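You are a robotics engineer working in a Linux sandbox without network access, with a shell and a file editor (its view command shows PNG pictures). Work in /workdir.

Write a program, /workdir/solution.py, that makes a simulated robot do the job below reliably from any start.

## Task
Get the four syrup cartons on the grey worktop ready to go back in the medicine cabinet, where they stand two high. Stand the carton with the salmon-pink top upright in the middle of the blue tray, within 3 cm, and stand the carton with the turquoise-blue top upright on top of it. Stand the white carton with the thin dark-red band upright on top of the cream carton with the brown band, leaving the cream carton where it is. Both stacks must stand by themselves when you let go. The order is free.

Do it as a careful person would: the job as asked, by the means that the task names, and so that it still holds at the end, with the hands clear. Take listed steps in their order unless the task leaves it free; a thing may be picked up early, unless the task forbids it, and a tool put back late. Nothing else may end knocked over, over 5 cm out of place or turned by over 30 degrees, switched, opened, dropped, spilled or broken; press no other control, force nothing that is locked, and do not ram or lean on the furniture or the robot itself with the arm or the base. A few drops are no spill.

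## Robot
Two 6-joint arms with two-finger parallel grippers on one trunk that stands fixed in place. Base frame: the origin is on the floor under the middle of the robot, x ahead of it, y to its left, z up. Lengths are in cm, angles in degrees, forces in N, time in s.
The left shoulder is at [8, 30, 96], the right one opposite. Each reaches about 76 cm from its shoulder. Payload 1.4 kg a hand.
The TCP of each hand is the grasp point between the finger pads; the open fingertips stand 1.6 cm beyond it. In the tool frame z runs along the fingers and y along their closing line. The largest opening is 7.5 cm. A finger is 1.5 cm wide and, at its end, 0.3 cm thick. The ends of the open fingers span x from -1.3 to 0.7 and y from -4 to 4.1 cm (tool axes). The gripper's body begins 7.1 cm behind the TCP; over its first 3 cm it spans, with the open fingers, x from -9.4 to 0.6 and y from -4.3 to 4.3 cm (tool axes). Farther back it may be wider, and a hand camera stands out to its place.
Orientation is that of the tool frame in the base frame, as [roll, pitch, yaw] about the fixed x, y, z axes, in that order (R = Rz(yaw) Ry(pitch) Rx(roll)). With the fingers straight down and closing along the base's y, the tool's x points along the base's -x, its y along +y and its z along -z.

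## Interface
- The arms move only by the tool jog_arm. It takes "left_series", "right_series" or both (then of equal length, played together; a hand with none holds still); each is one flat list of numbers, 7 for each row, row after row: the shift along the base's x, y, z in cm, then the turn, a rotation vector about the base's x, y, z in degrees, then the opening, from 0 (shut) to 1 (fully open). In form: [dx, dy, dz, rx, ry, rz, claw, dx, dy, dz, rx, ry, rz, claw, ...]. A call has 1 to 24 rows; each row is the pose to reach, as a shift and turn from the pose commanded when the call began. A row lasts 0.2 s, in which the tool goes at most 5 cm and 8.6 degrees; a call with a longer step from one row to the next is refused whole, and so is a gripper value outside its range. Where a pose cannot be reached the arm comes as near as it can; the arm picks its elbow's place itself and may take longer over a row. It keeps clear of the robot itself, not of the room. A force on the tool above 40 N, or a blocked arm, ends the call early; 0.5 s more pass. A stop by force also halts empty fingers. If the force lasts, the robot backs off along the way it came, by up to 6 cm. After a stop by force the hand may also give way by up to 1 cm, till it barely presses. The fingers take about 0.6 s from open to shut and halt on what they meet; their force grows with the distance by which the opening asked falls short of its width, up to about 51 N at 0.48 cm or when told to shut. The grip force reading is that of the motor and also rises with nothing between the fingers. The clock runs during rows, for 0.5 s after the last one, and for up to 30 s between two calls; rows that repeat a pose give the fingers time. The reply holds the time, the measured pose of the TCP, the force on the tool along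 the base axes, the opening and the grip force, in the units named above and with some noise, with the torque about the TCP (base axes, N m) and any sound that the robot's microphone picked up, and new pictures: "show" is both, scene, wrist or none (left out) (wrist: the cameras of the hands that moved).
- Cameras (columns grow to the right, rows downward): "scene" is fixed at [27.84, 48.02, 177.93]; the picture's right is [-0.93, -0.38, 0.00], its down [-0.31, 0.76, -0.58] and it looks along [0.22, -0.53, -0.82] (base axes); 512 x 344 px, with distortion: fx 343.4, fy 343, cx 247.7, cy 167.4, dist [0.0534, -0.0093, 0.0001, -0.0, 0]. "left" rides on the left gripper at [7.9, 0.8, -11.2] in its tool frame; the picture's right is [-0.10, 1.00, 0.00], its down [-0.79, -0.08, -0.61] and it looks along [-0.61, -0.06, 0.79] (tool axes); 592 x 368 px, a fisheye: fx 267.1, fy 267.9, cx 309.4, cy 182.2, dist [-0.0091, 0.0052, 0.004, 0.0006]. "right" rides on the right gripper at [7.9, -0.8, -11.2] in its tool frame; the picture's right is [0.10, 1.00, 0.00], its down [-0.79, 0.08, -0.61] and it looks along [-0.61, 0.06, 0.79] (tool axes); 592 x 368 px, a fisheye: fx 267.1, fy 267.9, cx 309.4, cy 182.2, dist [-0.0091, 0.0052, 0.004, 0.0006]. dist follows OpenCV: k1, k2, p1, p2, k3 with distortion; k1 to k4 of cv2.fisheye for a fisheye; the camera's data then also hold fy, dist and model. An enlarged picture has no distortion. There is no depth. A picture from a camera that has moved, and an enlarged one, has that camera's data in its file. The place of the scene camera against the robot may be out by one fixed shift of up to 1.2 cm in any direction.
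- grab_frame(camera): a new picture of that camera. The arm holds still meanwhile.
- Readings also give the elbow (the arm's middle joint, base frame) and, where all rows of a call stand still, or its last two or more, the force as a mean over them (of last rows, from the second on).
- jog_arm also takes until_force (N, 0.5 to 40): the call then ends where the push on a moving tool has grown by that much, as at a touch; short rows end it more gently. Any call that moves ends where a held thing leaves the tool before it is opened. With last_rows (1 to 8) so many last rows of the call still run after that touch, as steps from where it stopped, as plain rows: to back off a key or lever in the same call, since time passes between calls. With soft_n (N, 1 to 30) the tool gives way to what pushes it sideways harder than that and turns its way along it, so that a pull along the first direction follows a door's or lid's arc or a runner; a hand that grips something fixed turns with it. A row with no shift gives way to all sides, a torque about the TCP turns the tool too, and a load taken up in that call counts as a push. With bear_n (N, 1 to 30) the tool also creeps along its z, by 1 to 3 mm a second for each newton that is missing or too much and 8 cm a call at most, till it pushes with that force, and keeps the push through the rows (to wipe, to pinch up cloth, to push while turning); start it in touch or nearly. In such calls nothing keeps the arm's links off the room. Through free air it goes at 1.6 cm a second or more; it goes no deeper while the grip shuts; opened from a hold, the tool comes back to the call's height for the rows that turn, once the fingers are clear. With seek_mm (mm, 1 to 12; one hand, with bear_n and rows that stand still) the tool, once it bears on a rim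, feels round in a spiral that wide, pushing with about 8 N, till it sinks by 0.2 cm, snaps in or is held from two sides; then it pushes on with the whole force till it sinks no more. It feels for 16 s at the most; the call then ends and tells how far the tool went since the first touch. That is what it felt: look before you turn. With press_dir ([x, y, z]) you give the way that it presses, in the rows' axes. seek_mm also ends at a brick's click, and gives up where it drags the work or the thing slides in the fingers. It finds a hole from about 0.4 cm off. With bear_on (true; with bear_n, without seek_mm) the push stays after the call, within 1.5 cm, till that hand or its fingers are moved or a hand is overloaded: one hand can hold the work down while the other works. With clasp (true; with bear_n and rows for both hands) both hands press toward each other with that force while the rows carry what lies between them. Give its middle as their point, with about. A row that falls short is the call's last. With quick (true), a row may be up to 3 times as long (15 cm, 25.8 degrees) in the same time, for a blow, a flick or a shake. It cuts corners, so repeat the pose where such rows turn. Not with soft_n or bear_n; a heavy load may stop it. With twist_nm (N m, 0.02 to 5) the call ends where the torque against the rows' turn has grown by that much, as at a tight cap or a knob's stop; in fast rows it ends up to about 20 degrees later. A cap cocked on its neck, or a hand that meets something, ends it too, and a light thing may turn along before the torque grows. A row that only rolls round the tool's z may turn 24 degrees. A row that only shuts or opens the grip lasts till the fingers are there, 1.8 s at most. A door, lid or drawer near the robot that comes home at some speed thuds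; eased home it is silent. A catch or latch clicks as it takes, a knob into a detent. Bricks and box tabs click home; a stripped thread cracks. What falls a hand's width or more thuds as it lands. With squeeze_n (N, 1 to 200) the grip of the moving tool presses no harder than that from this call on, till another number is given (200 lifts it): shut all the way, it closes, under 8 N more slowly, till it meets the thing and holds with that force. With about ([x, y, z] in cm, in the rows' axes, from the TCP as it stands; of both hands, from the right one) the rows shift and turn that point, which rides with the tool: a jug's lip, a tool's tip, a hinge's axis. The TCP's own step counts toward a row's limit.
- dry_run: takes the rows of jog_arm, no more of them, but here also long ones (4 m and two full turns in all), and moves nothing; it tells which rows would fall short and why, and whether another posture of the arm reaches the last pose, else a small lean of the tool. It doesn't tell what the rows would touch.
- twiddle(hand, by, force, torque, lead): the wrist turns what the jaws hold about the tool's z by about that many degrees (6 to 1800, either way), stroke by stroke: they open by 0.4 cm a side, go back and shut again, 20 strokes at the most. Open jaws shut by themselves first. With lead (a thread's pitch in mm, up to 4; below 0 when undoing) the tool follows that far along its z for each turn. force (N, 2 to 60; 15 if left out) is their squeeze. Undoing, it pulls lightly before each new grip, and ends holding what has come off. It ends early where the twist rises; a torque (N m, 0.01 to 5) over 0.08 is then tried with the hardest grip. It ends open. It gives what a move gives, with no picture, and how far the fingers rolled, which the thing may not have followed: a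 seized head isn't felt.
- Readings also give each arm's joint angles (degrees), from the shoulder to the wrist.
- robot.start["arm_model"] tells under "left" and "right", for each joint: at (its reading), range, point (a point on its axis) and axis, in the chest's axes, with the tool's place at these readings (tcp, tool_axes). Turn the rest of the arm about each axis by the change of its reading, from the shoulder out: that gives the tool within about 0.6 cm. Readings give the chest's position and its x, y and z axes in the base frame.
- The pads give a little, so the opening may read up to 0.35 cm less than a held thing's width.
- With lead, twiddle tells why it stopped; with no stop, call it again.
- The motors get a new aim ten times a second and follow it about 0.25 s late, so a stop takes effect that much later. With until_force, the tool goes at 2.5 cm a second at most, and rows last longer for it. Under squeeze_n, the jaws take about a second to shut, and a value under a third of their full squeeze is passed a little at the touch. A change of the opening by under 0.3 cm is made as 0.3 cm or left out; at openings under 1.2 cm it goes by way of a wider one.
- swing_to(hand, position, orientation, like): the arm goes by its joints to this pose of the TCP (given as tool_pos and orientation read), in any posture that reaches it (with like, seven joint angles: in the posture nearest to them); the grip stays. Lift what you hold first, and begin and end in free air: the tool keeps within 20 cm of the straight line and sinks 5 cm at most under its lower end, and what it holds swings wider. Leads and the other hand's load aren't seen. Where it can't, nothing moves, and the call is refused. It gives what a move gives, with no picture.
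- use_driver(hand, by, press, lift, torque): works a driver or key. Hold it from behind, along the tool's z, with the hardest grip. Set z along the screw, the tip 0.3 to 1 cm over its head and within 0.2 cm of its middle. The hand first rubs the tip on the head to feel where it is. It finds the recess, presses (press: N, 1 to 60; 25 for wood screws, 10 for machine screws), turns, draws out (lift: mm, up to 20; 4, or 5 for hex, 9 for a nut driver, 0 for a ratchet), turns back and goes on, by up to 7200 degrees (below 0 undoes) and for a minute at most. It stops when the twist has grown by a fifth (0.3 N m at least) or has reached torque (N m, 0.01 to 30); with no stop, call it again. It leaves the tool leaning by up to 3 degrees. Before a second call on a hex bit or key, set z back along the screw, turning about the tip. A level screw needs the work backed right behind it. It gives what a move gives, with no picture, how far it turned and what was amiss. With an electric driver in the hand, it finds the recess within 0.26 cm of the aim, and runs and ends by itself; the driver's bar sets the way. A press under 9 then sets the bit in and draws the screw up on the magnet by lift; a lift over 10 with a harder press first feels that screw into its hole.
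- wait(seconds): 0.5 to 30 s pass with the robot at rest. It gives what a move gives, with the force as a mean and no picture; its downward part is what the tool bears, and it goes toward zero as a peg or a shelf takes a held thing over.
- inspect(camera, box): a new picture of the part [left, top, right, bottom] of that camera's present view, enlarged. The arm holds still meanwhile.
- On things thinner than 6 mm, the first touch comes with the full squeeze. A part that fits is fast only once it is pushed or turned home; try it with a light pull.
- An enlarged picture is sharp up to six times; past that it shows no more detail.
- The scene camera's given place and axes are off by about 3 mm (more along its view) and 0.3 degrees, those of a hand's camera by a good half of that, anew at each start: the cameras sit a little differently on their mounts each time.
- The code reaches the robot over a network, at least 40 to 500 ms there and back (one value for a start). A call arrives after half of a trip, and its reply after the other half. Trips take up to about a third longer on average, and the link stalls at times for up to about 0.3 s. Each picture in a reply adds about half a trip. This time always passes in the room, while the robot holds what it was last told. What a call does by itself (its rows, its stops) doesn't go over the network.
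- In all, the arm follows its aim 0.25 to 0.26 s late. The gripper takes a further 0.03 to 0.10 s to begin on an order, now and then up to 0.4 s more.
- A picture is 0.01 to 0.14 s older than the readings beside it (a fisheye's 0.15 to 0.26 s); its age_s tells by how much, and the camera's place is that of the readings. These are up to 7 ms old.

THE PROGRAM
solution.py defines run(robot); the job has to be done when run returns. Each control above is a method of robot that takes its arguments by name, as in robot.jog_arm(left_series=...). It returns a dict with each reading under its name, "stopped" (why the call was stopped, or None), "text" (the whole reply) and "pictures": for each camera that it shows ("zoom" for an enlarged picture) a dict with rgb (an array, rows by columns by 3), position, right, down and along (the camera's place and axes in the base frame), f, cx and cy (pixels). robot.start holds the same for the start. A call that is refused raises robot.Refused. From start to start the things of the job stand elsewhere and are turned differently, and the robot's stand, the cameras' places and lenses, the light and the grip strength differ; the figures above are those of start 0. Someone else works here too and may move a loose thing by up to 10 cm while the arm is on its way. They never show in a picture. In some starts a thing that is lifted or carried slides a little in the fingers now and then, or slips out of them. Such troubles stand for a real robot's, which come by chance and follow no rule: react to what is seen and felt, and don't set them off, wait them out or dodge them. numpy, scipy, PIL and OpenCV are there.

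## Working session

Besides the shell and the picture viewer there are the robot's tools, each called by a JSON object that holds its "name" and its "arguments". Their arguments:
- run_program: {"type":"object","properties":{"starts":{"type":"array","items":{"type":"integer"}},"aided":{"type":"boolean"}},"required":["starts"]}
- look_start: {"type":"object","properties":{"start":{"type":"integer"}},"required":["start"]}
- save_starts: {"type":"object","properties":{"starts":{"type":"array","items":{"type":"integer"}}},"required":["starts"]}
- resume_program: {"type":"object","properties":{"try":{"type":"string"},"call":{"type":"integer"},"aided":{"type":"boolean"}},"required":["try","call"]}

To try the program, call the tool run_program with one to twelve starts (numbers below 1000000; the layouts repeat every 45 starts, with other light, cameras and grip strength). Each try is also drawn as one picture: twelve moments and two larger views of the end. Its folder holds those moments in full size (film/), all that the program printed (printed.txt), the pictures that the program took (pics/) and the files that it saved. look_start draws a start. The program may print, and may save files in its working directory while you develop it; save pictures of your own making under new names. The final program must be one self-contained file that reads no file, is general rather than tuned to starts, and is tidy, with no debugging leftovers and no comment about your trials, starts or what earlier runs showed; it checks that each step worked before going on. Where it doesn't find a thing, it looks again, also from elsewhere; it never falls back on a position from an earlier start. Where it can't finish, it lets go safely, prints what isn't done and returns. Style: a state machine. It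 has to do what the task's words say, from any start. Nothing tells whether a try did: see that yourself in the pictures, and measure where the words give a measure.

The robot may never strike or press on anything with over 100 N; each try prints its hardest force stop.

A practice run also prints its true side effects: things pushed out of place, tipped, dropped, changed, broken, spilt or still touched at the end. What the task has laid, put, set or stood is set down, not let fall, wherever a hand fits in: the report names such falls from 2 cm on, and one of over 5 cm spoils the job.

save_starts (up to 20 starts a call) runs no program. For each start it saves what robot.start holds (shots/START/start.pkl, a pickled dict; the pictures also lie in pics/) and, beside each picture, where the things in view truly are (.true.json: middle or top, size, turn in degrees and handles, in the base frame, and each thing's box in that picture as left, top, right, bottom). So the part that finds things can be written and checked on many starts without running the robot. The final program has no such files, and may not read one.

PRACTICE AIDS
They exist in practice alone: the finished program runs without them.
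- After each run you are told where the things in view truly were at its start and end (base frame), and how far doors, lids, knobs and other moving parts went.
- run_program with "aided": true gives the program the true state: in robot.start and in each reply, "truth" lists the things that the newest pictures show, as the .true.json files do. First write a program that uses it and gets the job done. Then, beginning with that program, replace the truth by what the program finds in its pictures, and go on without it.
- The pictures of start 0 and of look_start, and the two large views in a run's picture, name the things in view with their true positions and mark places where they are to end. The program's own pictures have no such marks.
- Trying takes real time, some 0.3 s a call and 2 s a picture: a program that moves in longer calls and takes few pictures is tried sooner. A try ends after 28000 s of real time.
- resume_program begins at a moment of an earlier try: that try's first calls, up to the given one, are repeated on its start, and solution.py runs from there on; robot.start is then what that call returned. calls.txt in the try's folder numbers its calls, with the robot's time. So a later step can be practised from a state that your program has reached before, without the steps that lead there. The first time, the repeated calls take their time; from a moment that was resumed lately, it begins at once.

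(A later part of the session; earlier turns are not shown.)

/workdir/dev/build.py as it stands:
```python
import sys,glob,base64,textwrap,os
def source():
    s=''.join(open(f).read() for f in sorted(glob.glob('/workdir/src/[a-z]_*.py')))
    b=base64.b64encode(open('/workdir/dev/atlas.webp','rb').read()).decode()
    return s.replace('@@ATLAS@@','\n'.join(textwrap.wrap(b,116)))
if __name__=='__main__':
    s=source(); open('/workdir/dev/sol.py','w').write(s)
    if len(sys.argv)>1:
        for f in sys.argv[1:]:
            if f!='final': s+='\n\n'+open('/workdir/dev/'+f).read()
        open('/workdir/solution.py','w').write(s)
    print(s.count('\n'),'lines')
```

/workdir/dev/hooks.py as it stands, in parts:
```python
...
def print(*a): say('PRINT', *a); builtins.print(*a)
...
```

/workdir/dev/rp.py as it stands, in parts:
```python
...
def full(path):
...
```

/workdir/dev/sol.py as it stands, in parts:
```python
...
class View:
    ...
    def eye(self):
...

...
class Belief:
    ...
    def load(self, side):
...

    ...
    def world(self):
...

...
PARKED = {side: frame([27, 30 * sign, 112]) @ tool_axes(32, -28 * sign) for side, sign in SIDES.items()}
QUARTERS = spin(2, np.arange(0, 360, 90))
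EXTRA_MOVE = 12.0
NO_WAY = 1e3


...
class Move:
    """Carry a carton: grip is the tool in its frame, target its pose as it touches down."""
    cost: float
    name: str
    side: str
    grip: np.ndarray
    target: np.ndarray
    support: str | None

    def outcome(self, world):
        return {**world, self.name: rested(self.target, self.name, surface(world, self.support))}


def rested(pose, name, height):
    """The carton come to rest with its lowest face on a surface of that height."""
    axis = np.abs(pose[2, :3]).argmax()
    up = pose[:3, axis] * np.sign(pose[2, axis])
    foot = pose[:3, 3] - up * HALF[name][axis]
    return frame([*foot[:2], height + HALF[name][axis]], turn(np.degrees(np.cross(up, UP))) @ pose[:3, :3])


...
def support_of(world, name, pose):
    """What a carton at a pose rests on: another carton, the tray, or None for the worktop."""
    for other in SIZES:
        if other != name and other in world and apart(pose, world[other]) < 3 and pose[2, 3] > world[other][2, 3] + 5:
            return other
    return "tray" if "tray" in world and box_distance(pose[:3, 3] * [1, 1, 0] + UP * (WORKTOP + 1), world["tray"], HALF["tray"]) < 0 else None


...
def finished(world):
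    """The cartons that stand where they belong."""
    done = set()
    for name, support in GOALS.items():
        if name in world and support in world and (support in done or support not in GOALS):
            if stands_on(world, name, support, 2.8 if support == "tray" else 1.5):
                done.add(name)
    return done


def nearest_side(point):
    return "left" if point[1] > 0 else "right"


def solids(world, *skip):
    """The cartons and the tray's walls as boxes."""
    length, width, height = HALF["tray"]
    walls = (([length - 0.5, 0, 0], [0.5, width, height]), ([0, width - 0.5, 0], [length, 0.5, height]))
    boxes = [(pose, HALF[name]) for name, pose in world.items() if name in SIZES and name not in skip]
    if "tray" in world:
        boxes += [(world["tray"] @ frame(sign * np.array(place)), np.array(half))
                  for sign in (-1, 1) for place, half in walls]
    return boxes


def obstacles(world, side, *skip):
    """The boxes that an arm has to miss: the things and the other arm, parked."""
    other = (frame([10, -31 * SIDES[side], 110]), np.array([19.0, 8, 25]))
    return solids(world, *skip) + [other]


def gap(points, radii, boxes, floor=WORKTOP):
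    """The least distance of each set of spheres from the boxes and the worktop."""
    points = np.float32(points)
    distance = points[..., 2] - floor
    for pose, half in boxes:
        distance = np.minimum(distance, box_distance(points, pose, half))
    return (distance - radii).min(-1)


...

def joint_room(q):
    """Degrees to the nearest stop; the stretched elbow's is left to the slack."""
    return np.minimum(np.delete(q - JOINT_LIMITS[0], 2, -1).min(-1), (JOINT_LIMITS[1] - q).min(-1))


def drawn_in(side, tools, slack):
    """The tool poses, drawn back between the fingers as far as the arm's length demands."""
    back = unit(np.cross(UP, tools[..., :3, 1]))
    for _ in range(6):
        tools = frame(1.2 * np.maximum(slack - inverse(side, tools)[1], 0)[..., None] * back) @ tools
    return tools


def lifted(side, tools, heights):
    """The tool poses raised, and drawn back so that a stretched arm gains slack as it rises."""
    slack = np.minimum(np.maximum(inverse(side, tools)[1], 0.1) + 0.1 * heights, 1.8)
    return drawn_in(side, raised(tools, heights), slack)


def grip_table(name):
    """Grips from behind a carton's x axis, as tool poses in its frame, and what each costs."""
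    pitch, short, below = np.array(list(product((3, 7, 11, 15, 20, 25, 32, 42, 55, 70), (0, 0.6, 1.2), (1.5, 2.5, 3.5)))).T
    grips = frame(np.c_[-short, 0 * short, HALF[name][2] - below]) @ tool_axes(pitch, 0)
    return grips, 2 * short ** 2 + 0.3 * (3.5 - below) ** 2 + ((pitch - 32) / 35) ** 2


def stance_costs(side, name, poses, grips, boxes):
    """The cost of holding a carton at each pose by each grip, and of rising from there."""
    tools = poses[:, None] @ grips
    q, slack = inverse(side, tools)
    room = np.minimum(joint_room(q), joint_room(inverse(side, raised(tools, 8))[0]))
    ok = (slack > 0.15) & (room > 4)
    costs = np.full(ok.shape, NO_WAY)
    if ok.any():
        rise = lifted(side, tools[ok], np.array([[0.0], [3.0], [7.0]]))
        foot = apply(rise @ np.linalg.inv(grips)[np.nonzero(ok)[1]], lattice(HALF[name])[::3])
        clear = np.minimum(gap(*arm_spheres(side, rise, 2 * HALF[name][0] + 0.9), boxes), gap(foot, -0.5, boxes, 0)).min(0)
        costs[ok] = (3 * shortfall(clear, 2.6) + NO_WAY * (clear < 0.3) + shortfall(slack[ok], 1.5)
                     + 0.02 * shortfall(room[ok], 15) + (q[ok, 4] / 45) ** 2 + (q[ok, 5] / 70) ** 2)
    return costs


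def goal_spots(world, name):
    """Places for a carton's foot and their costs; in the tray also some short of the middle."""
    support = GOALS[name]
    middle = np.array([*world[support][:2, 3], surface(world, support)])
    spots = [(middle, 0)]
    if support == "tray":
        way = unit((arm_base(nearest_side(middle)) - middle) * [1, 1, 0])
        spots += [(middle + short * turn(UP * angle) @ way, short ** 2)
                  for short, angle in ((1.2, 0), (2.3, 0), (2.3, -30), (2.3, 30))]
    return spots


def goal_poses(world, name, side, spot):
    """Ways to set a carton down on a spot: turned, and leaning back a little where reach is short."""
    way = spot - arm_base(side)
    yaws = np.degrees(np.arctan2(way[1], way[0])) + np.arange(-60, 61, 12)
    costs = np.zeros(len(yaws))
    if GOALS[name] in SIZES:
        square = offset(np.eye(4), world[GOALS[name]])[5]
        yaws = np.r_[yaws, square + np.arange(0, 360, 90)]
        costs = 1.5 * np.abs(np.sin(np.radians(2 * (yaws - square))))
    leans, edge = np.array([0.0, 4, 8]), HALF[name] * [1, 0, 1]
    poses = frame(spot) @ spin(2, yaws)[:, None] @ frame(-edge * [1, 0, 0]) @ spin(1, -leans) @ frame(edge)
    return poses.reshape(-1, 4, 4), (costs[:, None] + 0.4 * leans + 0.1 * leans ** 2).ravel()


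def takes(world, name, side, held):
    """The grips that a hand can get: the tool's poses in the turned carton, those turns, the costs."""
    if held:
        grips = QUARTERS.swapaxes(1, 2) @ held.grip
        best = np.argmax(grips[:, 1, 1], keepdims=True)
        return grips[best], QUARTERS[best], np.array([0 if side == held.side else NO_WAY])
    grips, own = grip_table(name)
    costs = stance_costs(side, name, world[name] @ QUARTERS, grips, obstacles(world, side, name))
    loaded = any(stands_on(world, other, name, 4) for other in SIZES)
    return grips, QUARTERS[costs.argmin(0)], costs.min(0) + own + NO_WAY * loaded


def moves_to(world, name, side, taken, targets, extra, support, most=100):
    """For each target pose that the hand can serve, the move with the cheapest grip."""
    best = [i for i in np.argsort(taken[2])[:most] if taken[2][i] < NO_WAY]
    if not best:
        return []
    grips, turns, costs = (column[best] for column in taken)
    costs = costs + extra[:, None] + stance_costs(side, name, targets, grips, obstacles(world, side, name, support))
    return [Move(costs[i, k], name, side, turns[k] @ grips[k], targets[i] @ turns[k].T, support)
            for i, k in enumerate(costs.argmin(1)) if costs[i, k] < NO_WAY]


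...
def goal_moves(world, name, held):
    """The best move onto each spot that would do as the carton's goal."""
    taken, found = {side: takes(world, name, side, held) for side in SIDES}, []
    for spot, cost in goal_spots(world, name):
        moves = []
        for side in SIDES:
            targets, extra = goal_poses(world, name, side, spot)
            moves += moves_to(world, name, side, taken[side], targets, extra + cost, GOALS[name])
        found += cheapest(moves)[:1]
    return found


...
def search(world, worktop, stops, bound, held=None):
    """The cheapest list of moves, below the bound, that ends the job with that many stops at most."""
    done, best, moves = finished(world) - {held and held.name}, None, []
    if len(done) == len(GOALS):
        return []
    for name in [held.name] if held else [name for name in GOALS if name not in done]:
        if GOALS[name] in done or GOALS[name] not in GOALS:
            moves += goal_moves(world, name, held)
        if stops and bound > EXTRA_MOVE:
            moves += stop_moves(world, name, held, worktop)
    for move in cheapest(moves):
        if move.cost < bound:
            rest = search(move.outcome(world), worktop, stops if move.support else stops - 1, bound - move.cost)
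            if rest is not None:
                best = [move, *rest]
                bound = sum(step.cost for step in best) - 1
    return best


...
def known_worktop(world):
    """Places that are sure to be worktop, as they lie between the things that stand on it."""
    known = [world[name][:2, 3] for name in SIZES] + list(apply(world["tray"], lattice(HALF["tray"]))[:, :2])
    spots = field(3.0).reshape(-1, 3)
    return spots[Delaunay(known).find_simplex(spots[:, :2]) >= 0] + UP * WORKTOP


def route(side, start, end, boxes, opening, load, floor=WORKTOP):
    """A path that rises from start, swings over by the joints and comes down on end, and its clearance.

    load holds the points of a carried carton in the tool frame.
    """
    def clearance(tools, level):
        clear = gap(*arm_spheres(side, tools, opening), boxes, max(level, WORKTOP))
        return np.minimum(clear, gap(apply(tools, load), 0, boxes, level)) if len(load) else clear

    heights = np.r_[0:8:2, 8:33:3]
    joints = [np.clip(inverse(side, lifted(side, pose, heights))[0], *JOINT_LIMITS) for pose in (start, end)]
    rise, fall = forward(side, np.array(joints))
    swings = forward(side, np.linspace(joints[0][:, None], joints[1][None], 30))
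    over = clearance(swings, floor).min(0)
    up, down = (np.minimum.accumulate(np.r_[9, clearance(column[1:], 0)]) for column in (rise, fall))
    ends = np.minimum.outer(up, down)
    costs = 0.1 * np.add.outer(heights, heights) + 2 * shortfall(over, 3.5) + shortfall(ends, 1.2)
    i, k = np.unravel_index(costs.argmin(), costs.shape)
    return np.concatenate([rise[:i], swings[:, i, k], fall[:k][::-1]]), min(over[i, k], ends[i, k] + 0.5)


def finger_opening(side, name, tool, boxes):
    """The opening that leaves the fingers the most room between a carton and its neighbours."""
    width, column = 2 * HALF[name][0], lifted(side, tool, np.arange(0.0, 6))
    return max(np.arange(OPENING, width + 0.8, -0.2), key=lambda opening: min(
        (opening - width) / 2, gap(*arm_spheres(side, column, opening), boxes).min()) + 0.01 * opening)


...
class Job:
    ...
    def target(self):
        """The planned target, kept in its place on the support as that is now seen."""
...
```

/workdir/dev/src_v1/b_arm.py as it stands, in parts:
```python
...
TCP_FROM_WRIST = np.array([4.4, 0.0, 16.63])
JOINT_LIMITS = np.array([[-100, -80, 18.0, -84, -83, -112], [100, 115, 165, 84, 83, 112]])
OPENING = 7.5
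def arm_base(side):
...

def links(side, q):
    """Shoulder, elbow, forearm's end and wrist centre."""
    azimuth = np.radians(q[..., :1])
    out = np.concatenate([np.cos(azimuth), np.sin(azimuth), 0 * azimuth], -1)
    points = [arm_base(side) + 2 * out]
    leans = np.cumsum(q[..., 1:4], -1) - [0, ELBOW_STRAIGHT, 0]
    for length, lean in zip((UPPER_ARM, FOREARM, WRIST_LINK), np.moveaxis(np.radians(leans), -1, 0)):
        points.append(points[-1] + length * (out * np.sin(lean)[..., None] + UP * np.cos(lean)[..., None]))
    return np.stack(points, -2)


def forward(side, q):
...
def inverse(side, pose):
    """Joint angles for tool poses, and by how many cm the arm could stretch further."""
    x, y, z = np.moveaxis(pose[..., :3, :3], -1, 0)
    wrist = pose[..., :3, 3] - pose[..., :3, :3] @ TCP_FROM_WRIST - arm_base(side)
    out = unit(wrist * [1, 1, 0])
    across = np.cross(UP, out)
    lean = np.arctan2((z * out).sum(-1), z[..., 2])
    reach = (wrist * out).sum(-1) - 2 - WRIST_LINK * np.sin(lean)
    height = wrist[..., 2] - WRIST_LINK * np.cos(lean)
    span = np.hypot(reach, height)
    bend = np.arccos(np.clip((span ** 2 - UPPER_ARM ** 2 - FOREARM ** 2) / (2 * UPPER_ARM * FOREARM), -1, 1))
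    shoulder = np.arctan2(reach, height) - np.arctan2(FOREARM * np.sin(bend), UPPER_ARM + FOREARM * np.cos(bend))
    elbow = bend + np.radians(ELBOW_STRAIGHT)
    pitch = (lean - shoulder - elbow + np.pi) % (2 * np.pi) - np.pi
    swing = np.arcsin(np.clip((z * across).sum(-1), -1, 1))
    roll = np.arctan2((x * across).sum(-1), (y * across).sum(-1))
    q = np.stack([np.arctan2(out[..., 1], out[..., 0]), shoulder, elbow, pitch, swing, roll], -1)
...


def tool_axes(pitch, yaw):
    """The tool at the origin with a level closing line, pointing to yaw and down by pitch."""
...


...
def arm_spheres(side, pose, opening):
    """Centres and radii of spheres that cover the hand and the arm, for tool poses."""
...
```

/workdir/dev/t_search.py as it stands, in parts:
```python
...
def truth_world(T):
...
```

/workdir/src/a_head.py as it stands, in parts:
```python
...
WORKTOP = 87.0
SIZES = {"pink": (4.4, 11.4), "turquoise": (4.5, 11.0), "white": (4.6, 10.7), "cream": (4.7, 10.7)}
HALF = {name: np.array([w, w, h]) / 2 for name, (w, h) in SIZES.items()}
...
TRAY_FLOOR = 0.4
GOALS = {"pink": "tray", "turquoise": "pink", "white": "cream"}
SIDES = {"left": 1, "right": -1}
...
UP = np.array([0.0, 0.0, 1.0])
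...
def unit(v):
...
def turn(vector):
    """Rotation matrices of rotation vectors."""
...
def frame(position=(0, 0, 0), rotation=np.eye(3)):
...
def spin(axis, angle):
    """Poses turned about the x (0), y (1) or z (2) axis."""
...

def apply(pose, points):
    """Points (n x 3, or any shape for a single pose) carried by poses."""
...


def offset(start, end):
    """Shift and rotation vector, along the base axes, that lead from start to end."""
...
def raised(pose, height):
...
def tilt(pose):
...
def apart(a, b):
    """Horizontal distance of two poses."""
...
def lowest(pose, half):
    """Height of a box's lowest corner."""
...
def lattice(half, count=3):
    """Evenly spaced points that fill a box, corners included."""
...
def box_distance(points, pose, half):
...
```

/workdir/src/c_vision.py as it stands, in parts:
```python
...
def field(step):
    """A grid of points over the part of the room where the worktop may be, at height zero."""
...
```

```bash
cd /workdir; cp -r src dev/src_v2; cat > src/e_plan.py <<'E'


# ---------------------------------------------------------------- where things stand, and free ways

def lies(pose):
    return tilt(pose) > 45


def rested(pose, name, height):
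    """The carton come to rest with its lowest face on a surface of that height."""
    axis = np.abs(pose[2, :3]).argmax()
    up = pose[:3, axis] * np.sign(pose[2, axis])
    foot = pose[:3, 3] - up * HALF[name][axis]
    return frame([*foot[:2], height + HALF[name][axis]], turn(np.degrees(np.cross(up, UP))) @ pose[:3, :3])


def surface(world, support):
    if support in SIZES:
        return world[support][2, 3] + HALF[support][2]
    return WORKTOP + (TRAY_FLOOR if support == "tray" else 0)


def support_of(world, pose):
    """What a carton at a pose rests on: another carton, the tray, or None for the worktop."""
    for other in SIZES:
        if other in world and apart(pose, world[other]) < 3 and pose[2, 3] > world[other][2, 3] + 5:
            return other
    foot = np.array([*pose[:2, 3], WORKTOP + 1])
    return "tray" if "tray" in world and box_distance(foot, world["tray"], HALF["tray"]) < 0 else None


def stands_on(world, name, support, within):
    pose = world[name]
    return (tilt(pose) < 5 and apart(pose, world[support]) < within
            and abs(lowest(pose, HALF[name]) - surface(world, support)) < 1)


def finished(world):
    """The cartons that stand where they belong."""
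    done = set()
    for name, support in GOALS.items():
        if name in world and support in world and (support in done or support not in GOALS):
            if stands_on(world, name, support, 2.75 if support == "tray" else 1.4):
                done.add(name)
    return done


def known_worktop(world):
    """Places that are sure to be worktop, as they lie between the things that stand on it."""
    known = [world[name][:2, 3] for name in SIZES] + list(apply(world["tray"], lattice(HALF["tray"]))[:, :2])
    spots = field(3.0).reshape(-1, 3)
    return spots[Delaunay(known).find_simplex(spots[:, :2]) >= 0] + UP * WORKTOP


def solids(world, *skip):
    """The cartons and the tray's walls as boxes."""
    length, width, height = HALF["tray"]
    walls = (([length - 0.5, 0, 0], [0.5, width, height]), ([0, width - 0.5, 0], [length, 0.5, height]))
    boxes = [(pose, HALF[name]) for name, pose in world.items() if name in SIZES and name not in skip]
    if "tray" in world:
        boxes += [(world["tray"] @ frame(sign * np.array(place)), np.array(half))
                  for sign in (-1, 1) for place, half in walls]
    return boxes


def obstacles(world, side, *skip):
    """The boxes that an arm has to miss: the things and the other arm, parked."""
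    other = (frame([10, -31 * SIDES[side], 110]), np.array([19.0, 8, 25]))
    return solids(world, *skip) + [other]


def gap(points, radii, boxes, floor=WORKTOP):
    """The least distance of each set of spheres from the boxes and the worktop."""
    points = np.float32(points)
    distance = points[..., 2] - floor
    for pose, half in boxes:
        distance = np.minimum(distance, box_distance(points, pose, half))
    return (distance - radii).min(-1)


def shortfall(value, wanted):
    return np.maximum(wanted - value, 0) ** 2


def route(side, start, end, boxes, opening, load, wary):
    """A path that rises from start, swings over by the joints and comes down on end, and its clearance.

    load holds the points of a carried carton in the tool frame. A wary path keeps above the height
    of a carton even where none is known.
    """
    def clearance(tools, boxes, floor=WORKTOP):
        clear = gap(*arm_spheres(side, tools, opening), boxes)
        return np.minimum(clear, gap(apply(tools, load), 0, boxes, floor)) if len(load) else clear

    heights = np.r_[0:8:2, 8:33:3]
    joints = [np.clip(inverse(side, lifted(side, pose, heights))[0], *JOINT_LIMITS) for pose in (start, end)]
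    rise, fall = forward(side, np.array(joints))
    swings = forward(side, np.linspace(joints[0][:, None], joints[1][None], 30))
    over = clearance(swings, boxes).min(0)
    up, down = (np.minimum.accumulate(np.r_[9, clearance(column[1:], boxes, 0)]) for column in (rise, fall))
    ends = np.minimum.outer(up, down)
    costs = 0.1 * np.add.outer(heights, heights) + 2 * shortfall(over, 3.5) + shortfall(ends, 1.2)
    if wary:
        layer = frame([75, 0, WORKTOP]), np.array([40, 70, 2 * HALF["pink"][2]])
        costs += shortfall(clearance(swings, [layer]).min(0), 2.5)
    i, k = np.unravel_index(costs.argmin(), costs.shape)
    return np.concatenate([rise[:i], swings[:, i, k], fall[:k][::-1]]), min(over[i, k], ends[i, k])


def finger_opening(side, name, tool, boxes):
    """The opening that leaves the fingers the most room between a carton and its neighbours."""
    width, column = 2 * HALF[name][0], lifted(side, tool, np.arange(0.0, 6))
    return max(np.arange(OPENING, width + 0.8, -0.2), key=lambda opening: min(
        (opening - width) / 2, gap(*arm_spheres(side, column, opening), boxes, 0).min()) + 0.01 * opening)


# ---------------------------------------------------------------- planning

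EXTRA_MOVE = 12.0
NO_WAY = 1e3


@dataclass
class Move:
    """Carry a carton: grip is the tool in its frame, target its pose as it touches down."""
    cost: float
    name: str
    side: str
    grip: np.ndarray
    target: np.ndarray
    support: str | None

    def outcome(self, world):
        return {**world, self.name: rested(self.target, self.name, surface(world, self.support))}


def cheapest(moves):
    return sorted(moves, key=lambda move: move.cost)


def grips_from_behind(name, pitches, shorts, belows):
    """Tool poses in a carton's frame, short of its axis and below its top, and what each costs."""
    pitch, short, below = np.array(list(product(pitches, shorts, belows)), float).T
    grips = frame(np.c_[-short, 0 * short, HALF[name][2] - below]) @ tool_axes(pitch, 0)
    return grips, 2 * short ** 2 + 0.3 * (3.5 - below) ** 2 + np.minimum(((pitch - 32) / 35) ** 2, 2)


def goal_spots(world, name):
    """Places for a carton's foot and their costs; in the tray also some short of the middle."""
    support = GOALS[name]
    middle = np.array([*world[support][:2, 3], surface(world, support)])
    spots = [(middle, 0)]
    if support == "tray":
        way = unit((arm_base(nearest_side(middle)) - middle) * [1, 1, 0])
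        spots += [(middle + short * turn(UP * angle) @ way, cost)
                  for short, angle, cost in ((1, 0, 1.5), (1.8, 0, 5), (1.8, -35, 5), (1.8, 35, 5), (2.3, 0, 18))]
    return spots


def goal_poses(world, name, side, spot):
    """Ways to set a carton down on a spot: turned, and leaning back a little where reach is short."""
    way = spot - arm_base(side)
    yaws = np.degrees(np.arctan2(way[1], way[0])) + np.arange(-60, 61, 12)
    leans, edge = np.array([0.0, 4, 8, 12]), HALF[name] * [1, 0, 1]
    costs, pivots = np.zeros(len(yaws)), np.full(len(leans), edge[0])
    if GOALS[name] in SIZES:
        square = offset(np.eye(4), world[GOALS[name]])[5]
        yaws = np.r_[yaws, square + np.arange(0, 360, 90)]
        costs = 1.5 * np.abs(np.sin(np.radians(2 * (yaws - square))))
        pivots += 0.3 * (leans > 0)
    tipped = frame(np.outer(pivots, [-1, 0, 0])) @ spin(1, -leans) @ frame(edge)
    poses = frame(spot) @ spin(2, yaws)[:, None] @ tipped
    return poses.reshape(-1, 4, 4), (costs[:, None] + 0.5 * leans + 0.012 * leans ** 3).ravel()


class Planner:
    """Picks the hands, the grips and the order of work, with stops on the worktop where they are needed.

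    lacking tells how much less slack each stretched arm has by its readings than by its true pose.
    held is the move under way, if its carton is in the hand.
    """

    def __init__(self, worktop, lacking):
        self.worktop, self.lacking = worktop, lacking

    def stance_costs(self, side, name, poses, grips, boxes):
        """The cost of holding a carton at each pose by each grip, and of rising from there."""
        tools = poses[:, None] @ grips
        q, slack = inverse(side, tools)
        slack -= self.lacking[side]
        room = np.minimum(joint_room(q), joint_room(inverse(side, raised(tools, 8))[0]))
        ok = (slack > 0.35) & (room > 4)
        costs = np.full(ok.shape, NO_WAY)
        if ok.any():
            rise = lifted(side, tools[ok], np.array([[0.0], [3.0], [7.0]]))
            carton = apply(rise @ np.linalg.inv(grips)[np.nonzero(ok)[1]], lattice(HALF[name], 2))
            hand = arm_spheres(side, rise, 2 * HALF[name][0] + 0.9)
            clear = np.minimum(gap(*hand, boxes), gap(carton, -0.5, boxes, 0)).min(0)
            costs[ok] = (3 * shortfall(clear, 2.6) + 150 * shortfall(clear, 0.5) + NO_WAY * (clear < -0.2)
                         + shortfall(slack[ok], 1.8) + 30 * shortfall(slack[ok], 0.9)
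                         + 0.02 * shortfall(room[ok], 15) + (q[ok, 4] / 45) ** 2 + (q[ok, 5] / 70) ** 2)
        return costs

    def takes(self, world, name, side, held):
        """The grips that a hand can get: the tool's poses in the turned carton, those turns, the costs."""
        if held:
            grips = QUARTERS.swapaxes(1, 2) @ held.grip
            best = np.argmax(grips[:, 1, 1], keepdims=True)
            return grips[best], QUARTERS[best], np.array([0 if side == held.side else NO_WAY])
        if lies(world[name]):
            grips, own = grips_from_behind(name, (-50, -35, -20, -5, 3, 10, 20, 130, 150, 170), [0.8], (3.5, 5))
        else:
            pitches = (7, 9, 11, 15, 20, 25, 32, 42, 55, 70)
            grips, own = grips_from_behind(name, pitches, (0, 0.6, 1.2, 1.7), (1.5, 2.5, 3.5))
        costs = self.stance_costs(side, name, world[name] @ QUARTERS, grips, obstacles(world, side, name))
        loaded = any(stands_on(world, other, name, 4) for other in SIZES)
        return grips, QUARTERS[costs.argmin(0)], costs.min(0) + own + NO_WAY * loaded

    def moves_to(self, world, name, side, taken, targets, extra, support):
        """For each target pose that the hand can serve, the move with the cheapest grip."""
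        best = [i for i in np.argsort(taken[2])[:None if support else 12] if taken[2][i] < NO_WAY]
        if not best:
            return []
        grips, turns, costs = (column[best] for column in taken)
        boxes = obstacles(world, side, name, support)
        costs = costs + extra[:, None] + self.stance_costs(side, name, targets, grips, boxes)
        return [Move(costs[i, k], name, side, turns[k] @ grips[k], targets[i] @ turns[k].T, support)
                for i, k in enumerate(costs.argmin(1)) if costs[i, k] < NO_WAY]

    def goal_moves(self, world, name, held):
        """The best move onto each spot that would do as the carton's goal."""
        taken, found = {side: self.takes(world, name, side, held) for side in SIDES}, []
        for spot, cost in goal_spots(world, name):
            moves = []
            for side in SIDES:
                targets, extra = goal_poses(world, name, side, spot)
                moves += self.moves_to(world, name, side, taken[side], targets, extra + cost, GOALS[name])
            found += cheapest(moves)[:1]
        return found

    def stop_moves(self, world, name, held, lying=False):
        """Moves to a few free places on the worktop, from which the carton can be taken on well."""
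        others = [(pose, HALF[other]) for other, pose in world.items() if other != name]
        room = gap(self.worktop[:, None] + UP * 2, 6.2 if lying else 3.2, others, 0)
        postures = spin(2, np.arange(-90, 91, 22.5))
        onward, grips = [nearest_side(world.get("cream" if name == "white" else "tray", np.eye(4))[:3, 3])], [11]
        if lying:
            postures = (spin(2, np.arange(0, 360, 30))[:, None] @ spin(1, [-90, 90])).reshape(-1, 4, 4)
            onward, grips = SIDES, [3, 10]
        spots = self.worktop[room > 1] + UP * HALF[name][0 if lying else 2]
        poses = (frame(spots)[:, None] @ postures).reshape(-1, 4, 4)
        grips = grips_from_behind(name, grips, [0.8], [3.5 if lying else 1.5])[0]
        grips = (QUARTERS[:, None] @ grips).reshape(-1, 4, 4)
        again = [self.stance_costs(side, name, poses, grips, obstacles(world, side, name)) for side in onward]
        extra = (EXTRA_MOVE + 0.2 * np.repeat(shortfall(room[room > 1], 5), len(postures))
                 + np.minimum(np.hstack(again).min(1), NO_WAY if lying else 20))
        moves, found = cheapest(move for side in SIDES for move in self.moves_to(
            world, name, side, self.takes(world, name, side, held), poses, extra, None)), []
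        while moves and len(found) < 3:
            found.append(moves[0])
            moves = [move for move in moves if apart(move.target, found[-1].target) > 8]
        return found

    def search(self, world, stops, bound, held=None):
        """The cheapest list of moves, below the bound, that ends the job with that many stops at most."""
        done, best, moves = finished(world) - {held and held.name}, None, []
        if len(done) == len(GOALS):
            return []
        for name in [held.name] if held else [name for name in GOALS if name not in done]:
            if GOALS[name] in done or GOALS[name] not in GOALS:
                moves += self.goal_moves(world, name, held)
            if stops and bound > EXTRA_MOVE:
                moves += self.stop_moves(world, name, held)
        for move in cheapest(moves):
            if move.cost < bound:
                rest = self.search(move.outcome(world), stops if move.support else stops - 1, bound - move.cost)
                if rest is not None:
                    best = [move, *rest]
                    bound = sum(step.cost for step in best) - 1
        return best

    def plan(self, world, held):
        """The next moves. A fallen carton is stood up first, or laid so that it can be."""
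        for name in [held.name] if held else SIZES:
            if lies(world[name]):
                return self.stop_moves(world, name, held) or self.stop_moves(world, name, held, True)
        best, bound = None, NO_WAY
        for stops in range(3):
            best = self.search(world, stops, bound, held) or best
            bound = sum(move.cost for move in best) if best else NO_WAY
            if bound < 55 * (stops + 1):
                break
        return best
E
python - <<'E'
import re
p='/workdir/src/b_arm.py'; s=open(p).read()
s=s.replace('''def links(side, q):''','''def nearest_side(point):
    return "left" if point[1] > 0 else "right"


def links(side, q):''')
s=s.replace('''def tool_axes(pitch, yaw):''','''def joint_room(q):
    """Degrees to the nearest stop; the stretched elbow's is left to the slack."""
    return np.minimum(np.delete(q - JOINT_LIMITS[0], 2, -1).min(-1), (JOINT_LIMITS[1] - q).min(-1))


def outward(side, tools):
    """The level direction from the arm's base to the wrist."""
    return unit((tools[..., :3, 3] - tools[..., :3, :3] @ TCP_FROM_WRIST - arm_base(side)) * [1, 1, 0])


def drawn_in(side, tools, slack):
    """The tool poses, drawn back between the fingers as far as the arm's length demands."""
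    back = unit(np.cross(UP, tools[..., :3, 1]))
    for _ in range(6):
        tools = frame(1.2 * np.maximum(slack - inverse(side, tools)[1], 0)[..., None] * back) @ tools
    return tools


def lifted(side, tools, heights):
    """The tool poses raised, and drawn back so that a stretched arm gains slack as it rises."""
    slack = np.minimum(np.maximum(inverse(side, tools)[1], 0.1) + 0.12 * heights, 2)
    return drawn_in(side, raised(tools, heights), slack)


def tool_axes(pitch, yaw):''')
s=s.replace('"""Joint angles for tool poses, and by how many cm the arm could stretch further."""','"""Joint angles for tool poses, and the slack: by how many cm the arm could stretch further."""')
open(p,'w').write(s.rstrip('\n')+'\n')
p='/workdir/src/a_head.py'; s=open(p).read()
s=s.replace('''def apply(pose, points):''','''QUARTERS = spin(2, np.arange(0, 360, 90))


def apply(pose, points):''')
open(p,'w').write(s)
E
cd dev; cat > t_plan.py <<'E'
from t_search import *
def show(m,W):
    t=m.target@m.grip; return f"{m.name[:2]} {m.side[0]} c{m.cost:.0f} p{np.degrees(np.arctan2(-m.grip[2,2],-m.grip[2,0])):.0f} s{np.hypot(*m.grip[:2,3]):.1f} b{HALF[m.name][2]-m.grip[2,3]:.1f} l{tilt(m.target):.0f} k{inverse(m.side,t)[1]:.1f}"+(f" o{apart(rested(m.target,m.name,0),W['tray']):.1f}" if m.support=='tray' else '')+('' if m.support else f' STOP{m.target[:2,3].round()}')
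if __name__=='__main__':
  for s in eval(sys.argv[1]):
    W=truth_world(load(s)[1]); t0=time.time(); d=float(sys.argv[2])
    ms=Planner(known_worktop(W),dict.fromkeys(SIDES,d)).plan(W,None) or []
    print(s,f'{sum(m.cost for m in ms):.0f}',' | '.join(show(m,W) for m in ms if m.name!='white' or m.cost>3),f'{time.time()-t0:.0f}s',flush=True)
E
python build.py; (python t_plan.py "(15,1,12,43,4,9,11,25,44,13)" 0.3 > /tmp/p0.txt &  python t_plan.py "(0,30,33,18,41,28,2,35,8,24)" 0.3 > /tmp/p1.txt; wait); sort -n /tmp/p0.txt /tmp/p1.txt | cut -c1-200
```

```text
1472 lines
0 45 pi r c24 p15 s1.7 b2.5 l4 k1.1 o1.8 | tu r c21 p9 s1.2 b1.5 l8 k1.2 2s
1 35 pi r c14 p11 s0.6 b1.5 l4 k1.5 o1.8 | tu r c21 p9 s1.2 b1.5 l8 k1.4 3s
2 35 pi r c13 p11 s0.6 b1.5 l4 k1.3 o1.8 | tu r c19 p9 s1.2 b1.5 l8 k1.3 4s
4 34 pi r c18 p20 s1.7 b3.5 l4 k1.1 o1.8 | tu r c15 p11 s0.6 b1.5 l8 k1.2 3s
8 16 pi r c14 p32 s1.2 b1.5 l0 k3.5 o0.0 | tu r c1 p25 s0.0 b3.5 l0 k2.4 3s
9 24 pi r c10 p11 s0.6 b1.5 l0 k1.2 o1.8 | tu r c14 p11 s0.6 b1.5 l8 k1.5 4s
11 38 pi l c9 p9 s0.6 b1.5 l0 k1.7 o1.8 | tu r c15 p55 s0.0 b3.5 l0 k7.7 STOP[ 54. -25.] | tu l c13 p9 s1.2 b1.5 l4 k1.1 54s
12 51 pi r c19 p42 s0.0 b1.5 l0 k2.2 STOP[ 63. -10.] | pi l c12 p11 s0.0 b1.5 l4 k1.3 o1.8 | tu l c18 p11 s1.2 b1.5 l8 k1.3 22s
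13 19 pi r c15 p20 s0.6 b3.5 l0 k3.0 o0.0 | tu r c4 p11 s0.6 b1.5 l0 k1.4 3s
15 44 pi r c23 p15 s1.7 b2.5 l4 k1.1 o1.8 | tu r c20 p9 s1.2 b1.5 l8 k1.2 3s
18 27 pi r c11 p11 s1.2 b1.5 l0 k1.3 o1.8 | tu r c16 p11 s0.6 b1.5 l8 k1.0 3s
24 27 pi r c19 p7 s0.0 b1.5 l0 k1.0 o1.8 | tu r c7 p15 s0.0 b1.5 l4 k1.3 3s
25 20 pi r c9 p11 s0.6 b1.5 l0 k1.8 o1.8 | tu r c11 p11 s1.2 b1.5 l4 k1.1 3s
28 44 pi l c15 p42 s0.0 b1.5 l0 k14.3 STOP[48.  8.] | pi r c8 p11 s0.6 b1.5 l0 k1.3 o1.8 | tu r c20 p11 s1.7 b1.5 l4 k1.0 26s
30 32 pi l c13 p11 s0.6 b1.5 l4 k1.6 o1.8 | tu l c18 p11 s1.2 b1.5 l8 k1.1 3s
33 45 pi l c16 p42 s0.0 b1.5 l0 k2.6 STOP[57. -4.] | pi r c12 p11 s0.0 b1.5 l4 k1.3 o1.8 | tu r c17 p11 s1.2 b1.5 l8 k1.3 16s
35 29 pi r c19 p15 s1.7 b2.5 l0 k3.1 o1.0 | tu r c9 p11 s0.6 b1.5 l4 k1.4 4s
41 49 pi r c13 p55 s0.0 b2.5 l0 k7.8 STOP[ 54. -16.] | pi r c19 p11 s1.7 b1.5 l4 k1.6 o1.8 | tu r c17 p11 s0.6 b1.5 l8 k1.4 34s
43 39 pi r c22 p20 s1.7 b1.5 l4 k1.1 o1.8 | tu r c16 p11 s0.6 b1.5 l8 k1.0 4s
44 43 tu r c23 p25 s1.2 b3.5 l0 k2.8 STOP[57. 11.] | pi r c12 p11 s1.2 b1.5 l4 k1.6 o1.0 | tu r c8 p15 s0.6 b1.5 l4 k1.3 13s
```

```bash
cd /workdir/dev && ls -la . src src_v2 && wc -l src/*.py && cat build.py && cat src/a_head.py src/b_arm.py
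```

```text
.:
total 114484
drwxr-xr-x 4 agent agent     4096 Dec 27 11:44 .
drwxr-xr-x 9 agent agent     4096 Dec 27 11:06 ..
-rw-r--r-- 1 agent agent      397 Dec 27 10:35 aspect.pkl
-rw-r--r-- 1 agent agent    10687 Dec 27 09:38 atlas.jpg
-rw-r--r-- 1 agent agent  3241001 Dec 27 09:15 atlas.pkl
-rw-r--r-- 1 agent agent    14192 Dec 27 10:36 atlas.webp
-rw-r--r-- 1 agent agent     2760 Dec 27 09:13 atlas1.py
-rw-r--r-- 1 agent agent  3241001 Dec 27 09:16 atlas2.pkl
-rw-r--r-- 1 agent agent      895 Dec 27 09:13 atlas2.py
-rw-r--r-- 1 agent agent     3028 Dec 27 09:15 atlas3.py
-rw-r--r-- 1 agent agent      641 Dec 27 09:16 atlas4.py
-rw-r--r-- 1 agent agent  3241001 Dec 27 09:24 atlas5.pkl
-rw-r--r-- 1 agent agent     2103 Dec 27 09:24 atlas5.py
-rw-r--r-- 1 agent agent  3241001 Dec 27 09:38 atlas6.pkl
-rw-r--r-- 1 agent agent     3182 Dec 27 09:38 atlas6.py
-rw-r--r-- 1 agent agent     1674 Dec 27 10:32 atlas7.py
-rw-r--r-- 1 agent agent  3241035 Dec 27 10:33 atlas8.pkl
-rw-r--r-- 1 agent agent     3457 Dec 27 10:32 atlas8.py
-rw-r--r-- 1 agent agent  3241001 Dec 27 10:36 atlas9.pkl
-rw-r--r-- 1 agent agent     1318 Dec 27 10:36 atlas9.py
-rwxr-xr-x 1 agent agent      235 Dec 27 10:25 brief.sh
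-rw-r--r-- 1 agent agent      564 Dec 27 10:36 build.py
-rw-r--r-- 1 agent agent     2025 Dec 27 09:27 carve.py
-rw-r--r-- 1 agent agent      331 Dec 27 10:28 collect.py
-rw-r--r-- 1 agent agent      907 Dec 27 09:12 common.py
-rw-r--r-- 1 agent agent     2065 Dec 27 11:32 digest.py
-rw-r--r-- 1 agent agent     1678 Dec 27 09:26 errfit.py
-rw-r--r-- 1 agent agent      486 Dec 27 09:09 exp2.py
-rw-r--r-- 1 agent agent     1319 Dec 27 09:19 exp3.py
-rw-r--r-- 1 agent agent 29619799 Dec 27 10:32 faces7.pkl
-rw-r--r-- 1 agent agent    92548 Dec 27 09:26 hand.pkl
-rw-r--r-- 1 agent agent     1924 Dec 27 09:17 handerr.py
-rw-r--r-- 1 agent agent      928 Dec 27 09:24 handerr2.py
-rw-r--r-- 1 agent agent     6087 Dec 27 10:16 hooks.py
-rw-r--r-- 1 agent agent  4386935 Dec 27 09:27 hull.pkl
-rw-r--r-- 1 agent agent      987 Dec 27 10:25 lag.py
-rw-r--r-- 1 agent agent     3356 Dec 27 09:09 lib0.py
-rw-r--r-- 1 agent agent     1356 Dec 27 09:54 plot.py
-rw-r--r-- 1 agent agent     1165 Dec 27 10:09 replay.py
-rw-r--r-- 1 agent agent     1768 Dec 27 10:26 rp.py
-rw-r--r-- 1 agent agent     5371 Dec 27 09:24 scene_err.pkl
-rw-r--r-- 1 agent agent    80109 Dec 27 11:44 sol.py
drwxr-xr-x 2 agent agent     4096 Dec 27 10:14 src_v1
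drwxr-xr-x 2 agent agent     4096 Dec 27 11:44 src_v2
-rw-r--r-- 1 agent agent      693 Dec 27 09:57 t35.py
-rw-r--r-- 1 agent agent     1941 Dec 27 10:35 t_aspect.py
-rw-r--r-- 1 agent agent     1175 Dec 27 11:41 t_deficit.py
-rw-r--r-- 1 agent agent     1485 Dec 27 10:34 t_dim.py
-rw-r--r-- 1 agent agent      976 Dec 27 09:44 t_fail.py
-rw-r--r-- 1 agent agent     1319 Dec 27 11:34 t_find.py
-rw-r--r-- 1 agent agent     1360 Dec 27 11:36 t_find2.py
-rw-r--r-- 1 agent agent      772 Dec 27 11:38 t_find3.py
-rw-r--r-- 1 agent agent     1100 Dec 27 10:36 t_hand.py
-rw-r--r-- 1 agent agent      500 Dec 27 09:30 t_kin.py
-rw-r--r-- 1 agent agent     1008 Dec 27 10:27 t_park.py
-rw-r--r-- 1 agent agent      706 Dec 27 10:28 t_pick.py
-rw-r--r-- 1 agent agent      769 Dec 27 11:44 t_plan.py
-rw-r--r-- 1 agent agent     2434 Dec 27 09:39 t_rank.py
-rw-r--r-- 1 agent agent     1905 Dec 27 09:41 t_rank2.py
-rw-r--r-- 1 agent agent     2674 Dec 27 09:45 t_rank3.py
-rw-r--r-- 1 agent agent      973 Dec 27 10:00 t_route.py
-rw-r--r-- 1 agent agent     1743 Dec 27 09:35 t_search.py
-rw-r--r-- 1 agent agent      865 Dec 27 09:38 t_tint.py
-rw-r--r-- 1 agent agent      576 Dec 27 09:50 t_tray.py
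-rw-r--r-- 1 agent agent     1516 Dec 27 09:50 t_tray2.py
-rw-r--r-- 1 agent agent     1278 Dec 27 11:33 t_traycal.py
-rw-r--r-- 1 agent agent 25539722 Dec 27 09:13 views.pkl
-rw-r--r-- 1 agent agent 37774006 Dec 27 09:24 views5.pkl

src_v2:
total 88
drwxr-xr-x 2 agent agent  4096 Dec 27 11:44 .
drwxr-xr-x 4 agent agent  4096 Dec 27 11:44 ..
-rw-r--r-- 1 agent agent  4558 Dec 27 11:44 a_head.py
-rw-r--r-- 1 agent agent  3801 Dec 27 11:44 b_arm.py
-rw-r--r-- 1 agent agent 14450 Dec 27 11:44 c_vision.py
-rw-r--r-- 1 agent agent  5016 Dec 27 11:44 d_belief.py
-rw-r--r-- 1 agent agent 13082 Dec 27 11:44 e_plan.py
-rw-r--r-- 1 agent agent 10198 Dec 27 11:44 f_rig.py
-rw-r--r-- 1 agent agent  7565 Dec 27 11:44 g_job.py
-rw-r--r-- 1 agent agent  6598 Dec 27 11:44 vision0.pyls: cannot access 'src': No such file or directory
```

```bash
cd /workdir/dev && cat src/e_plan.py
```

```text
cat: src/e_plan.py: No such file or directory
```

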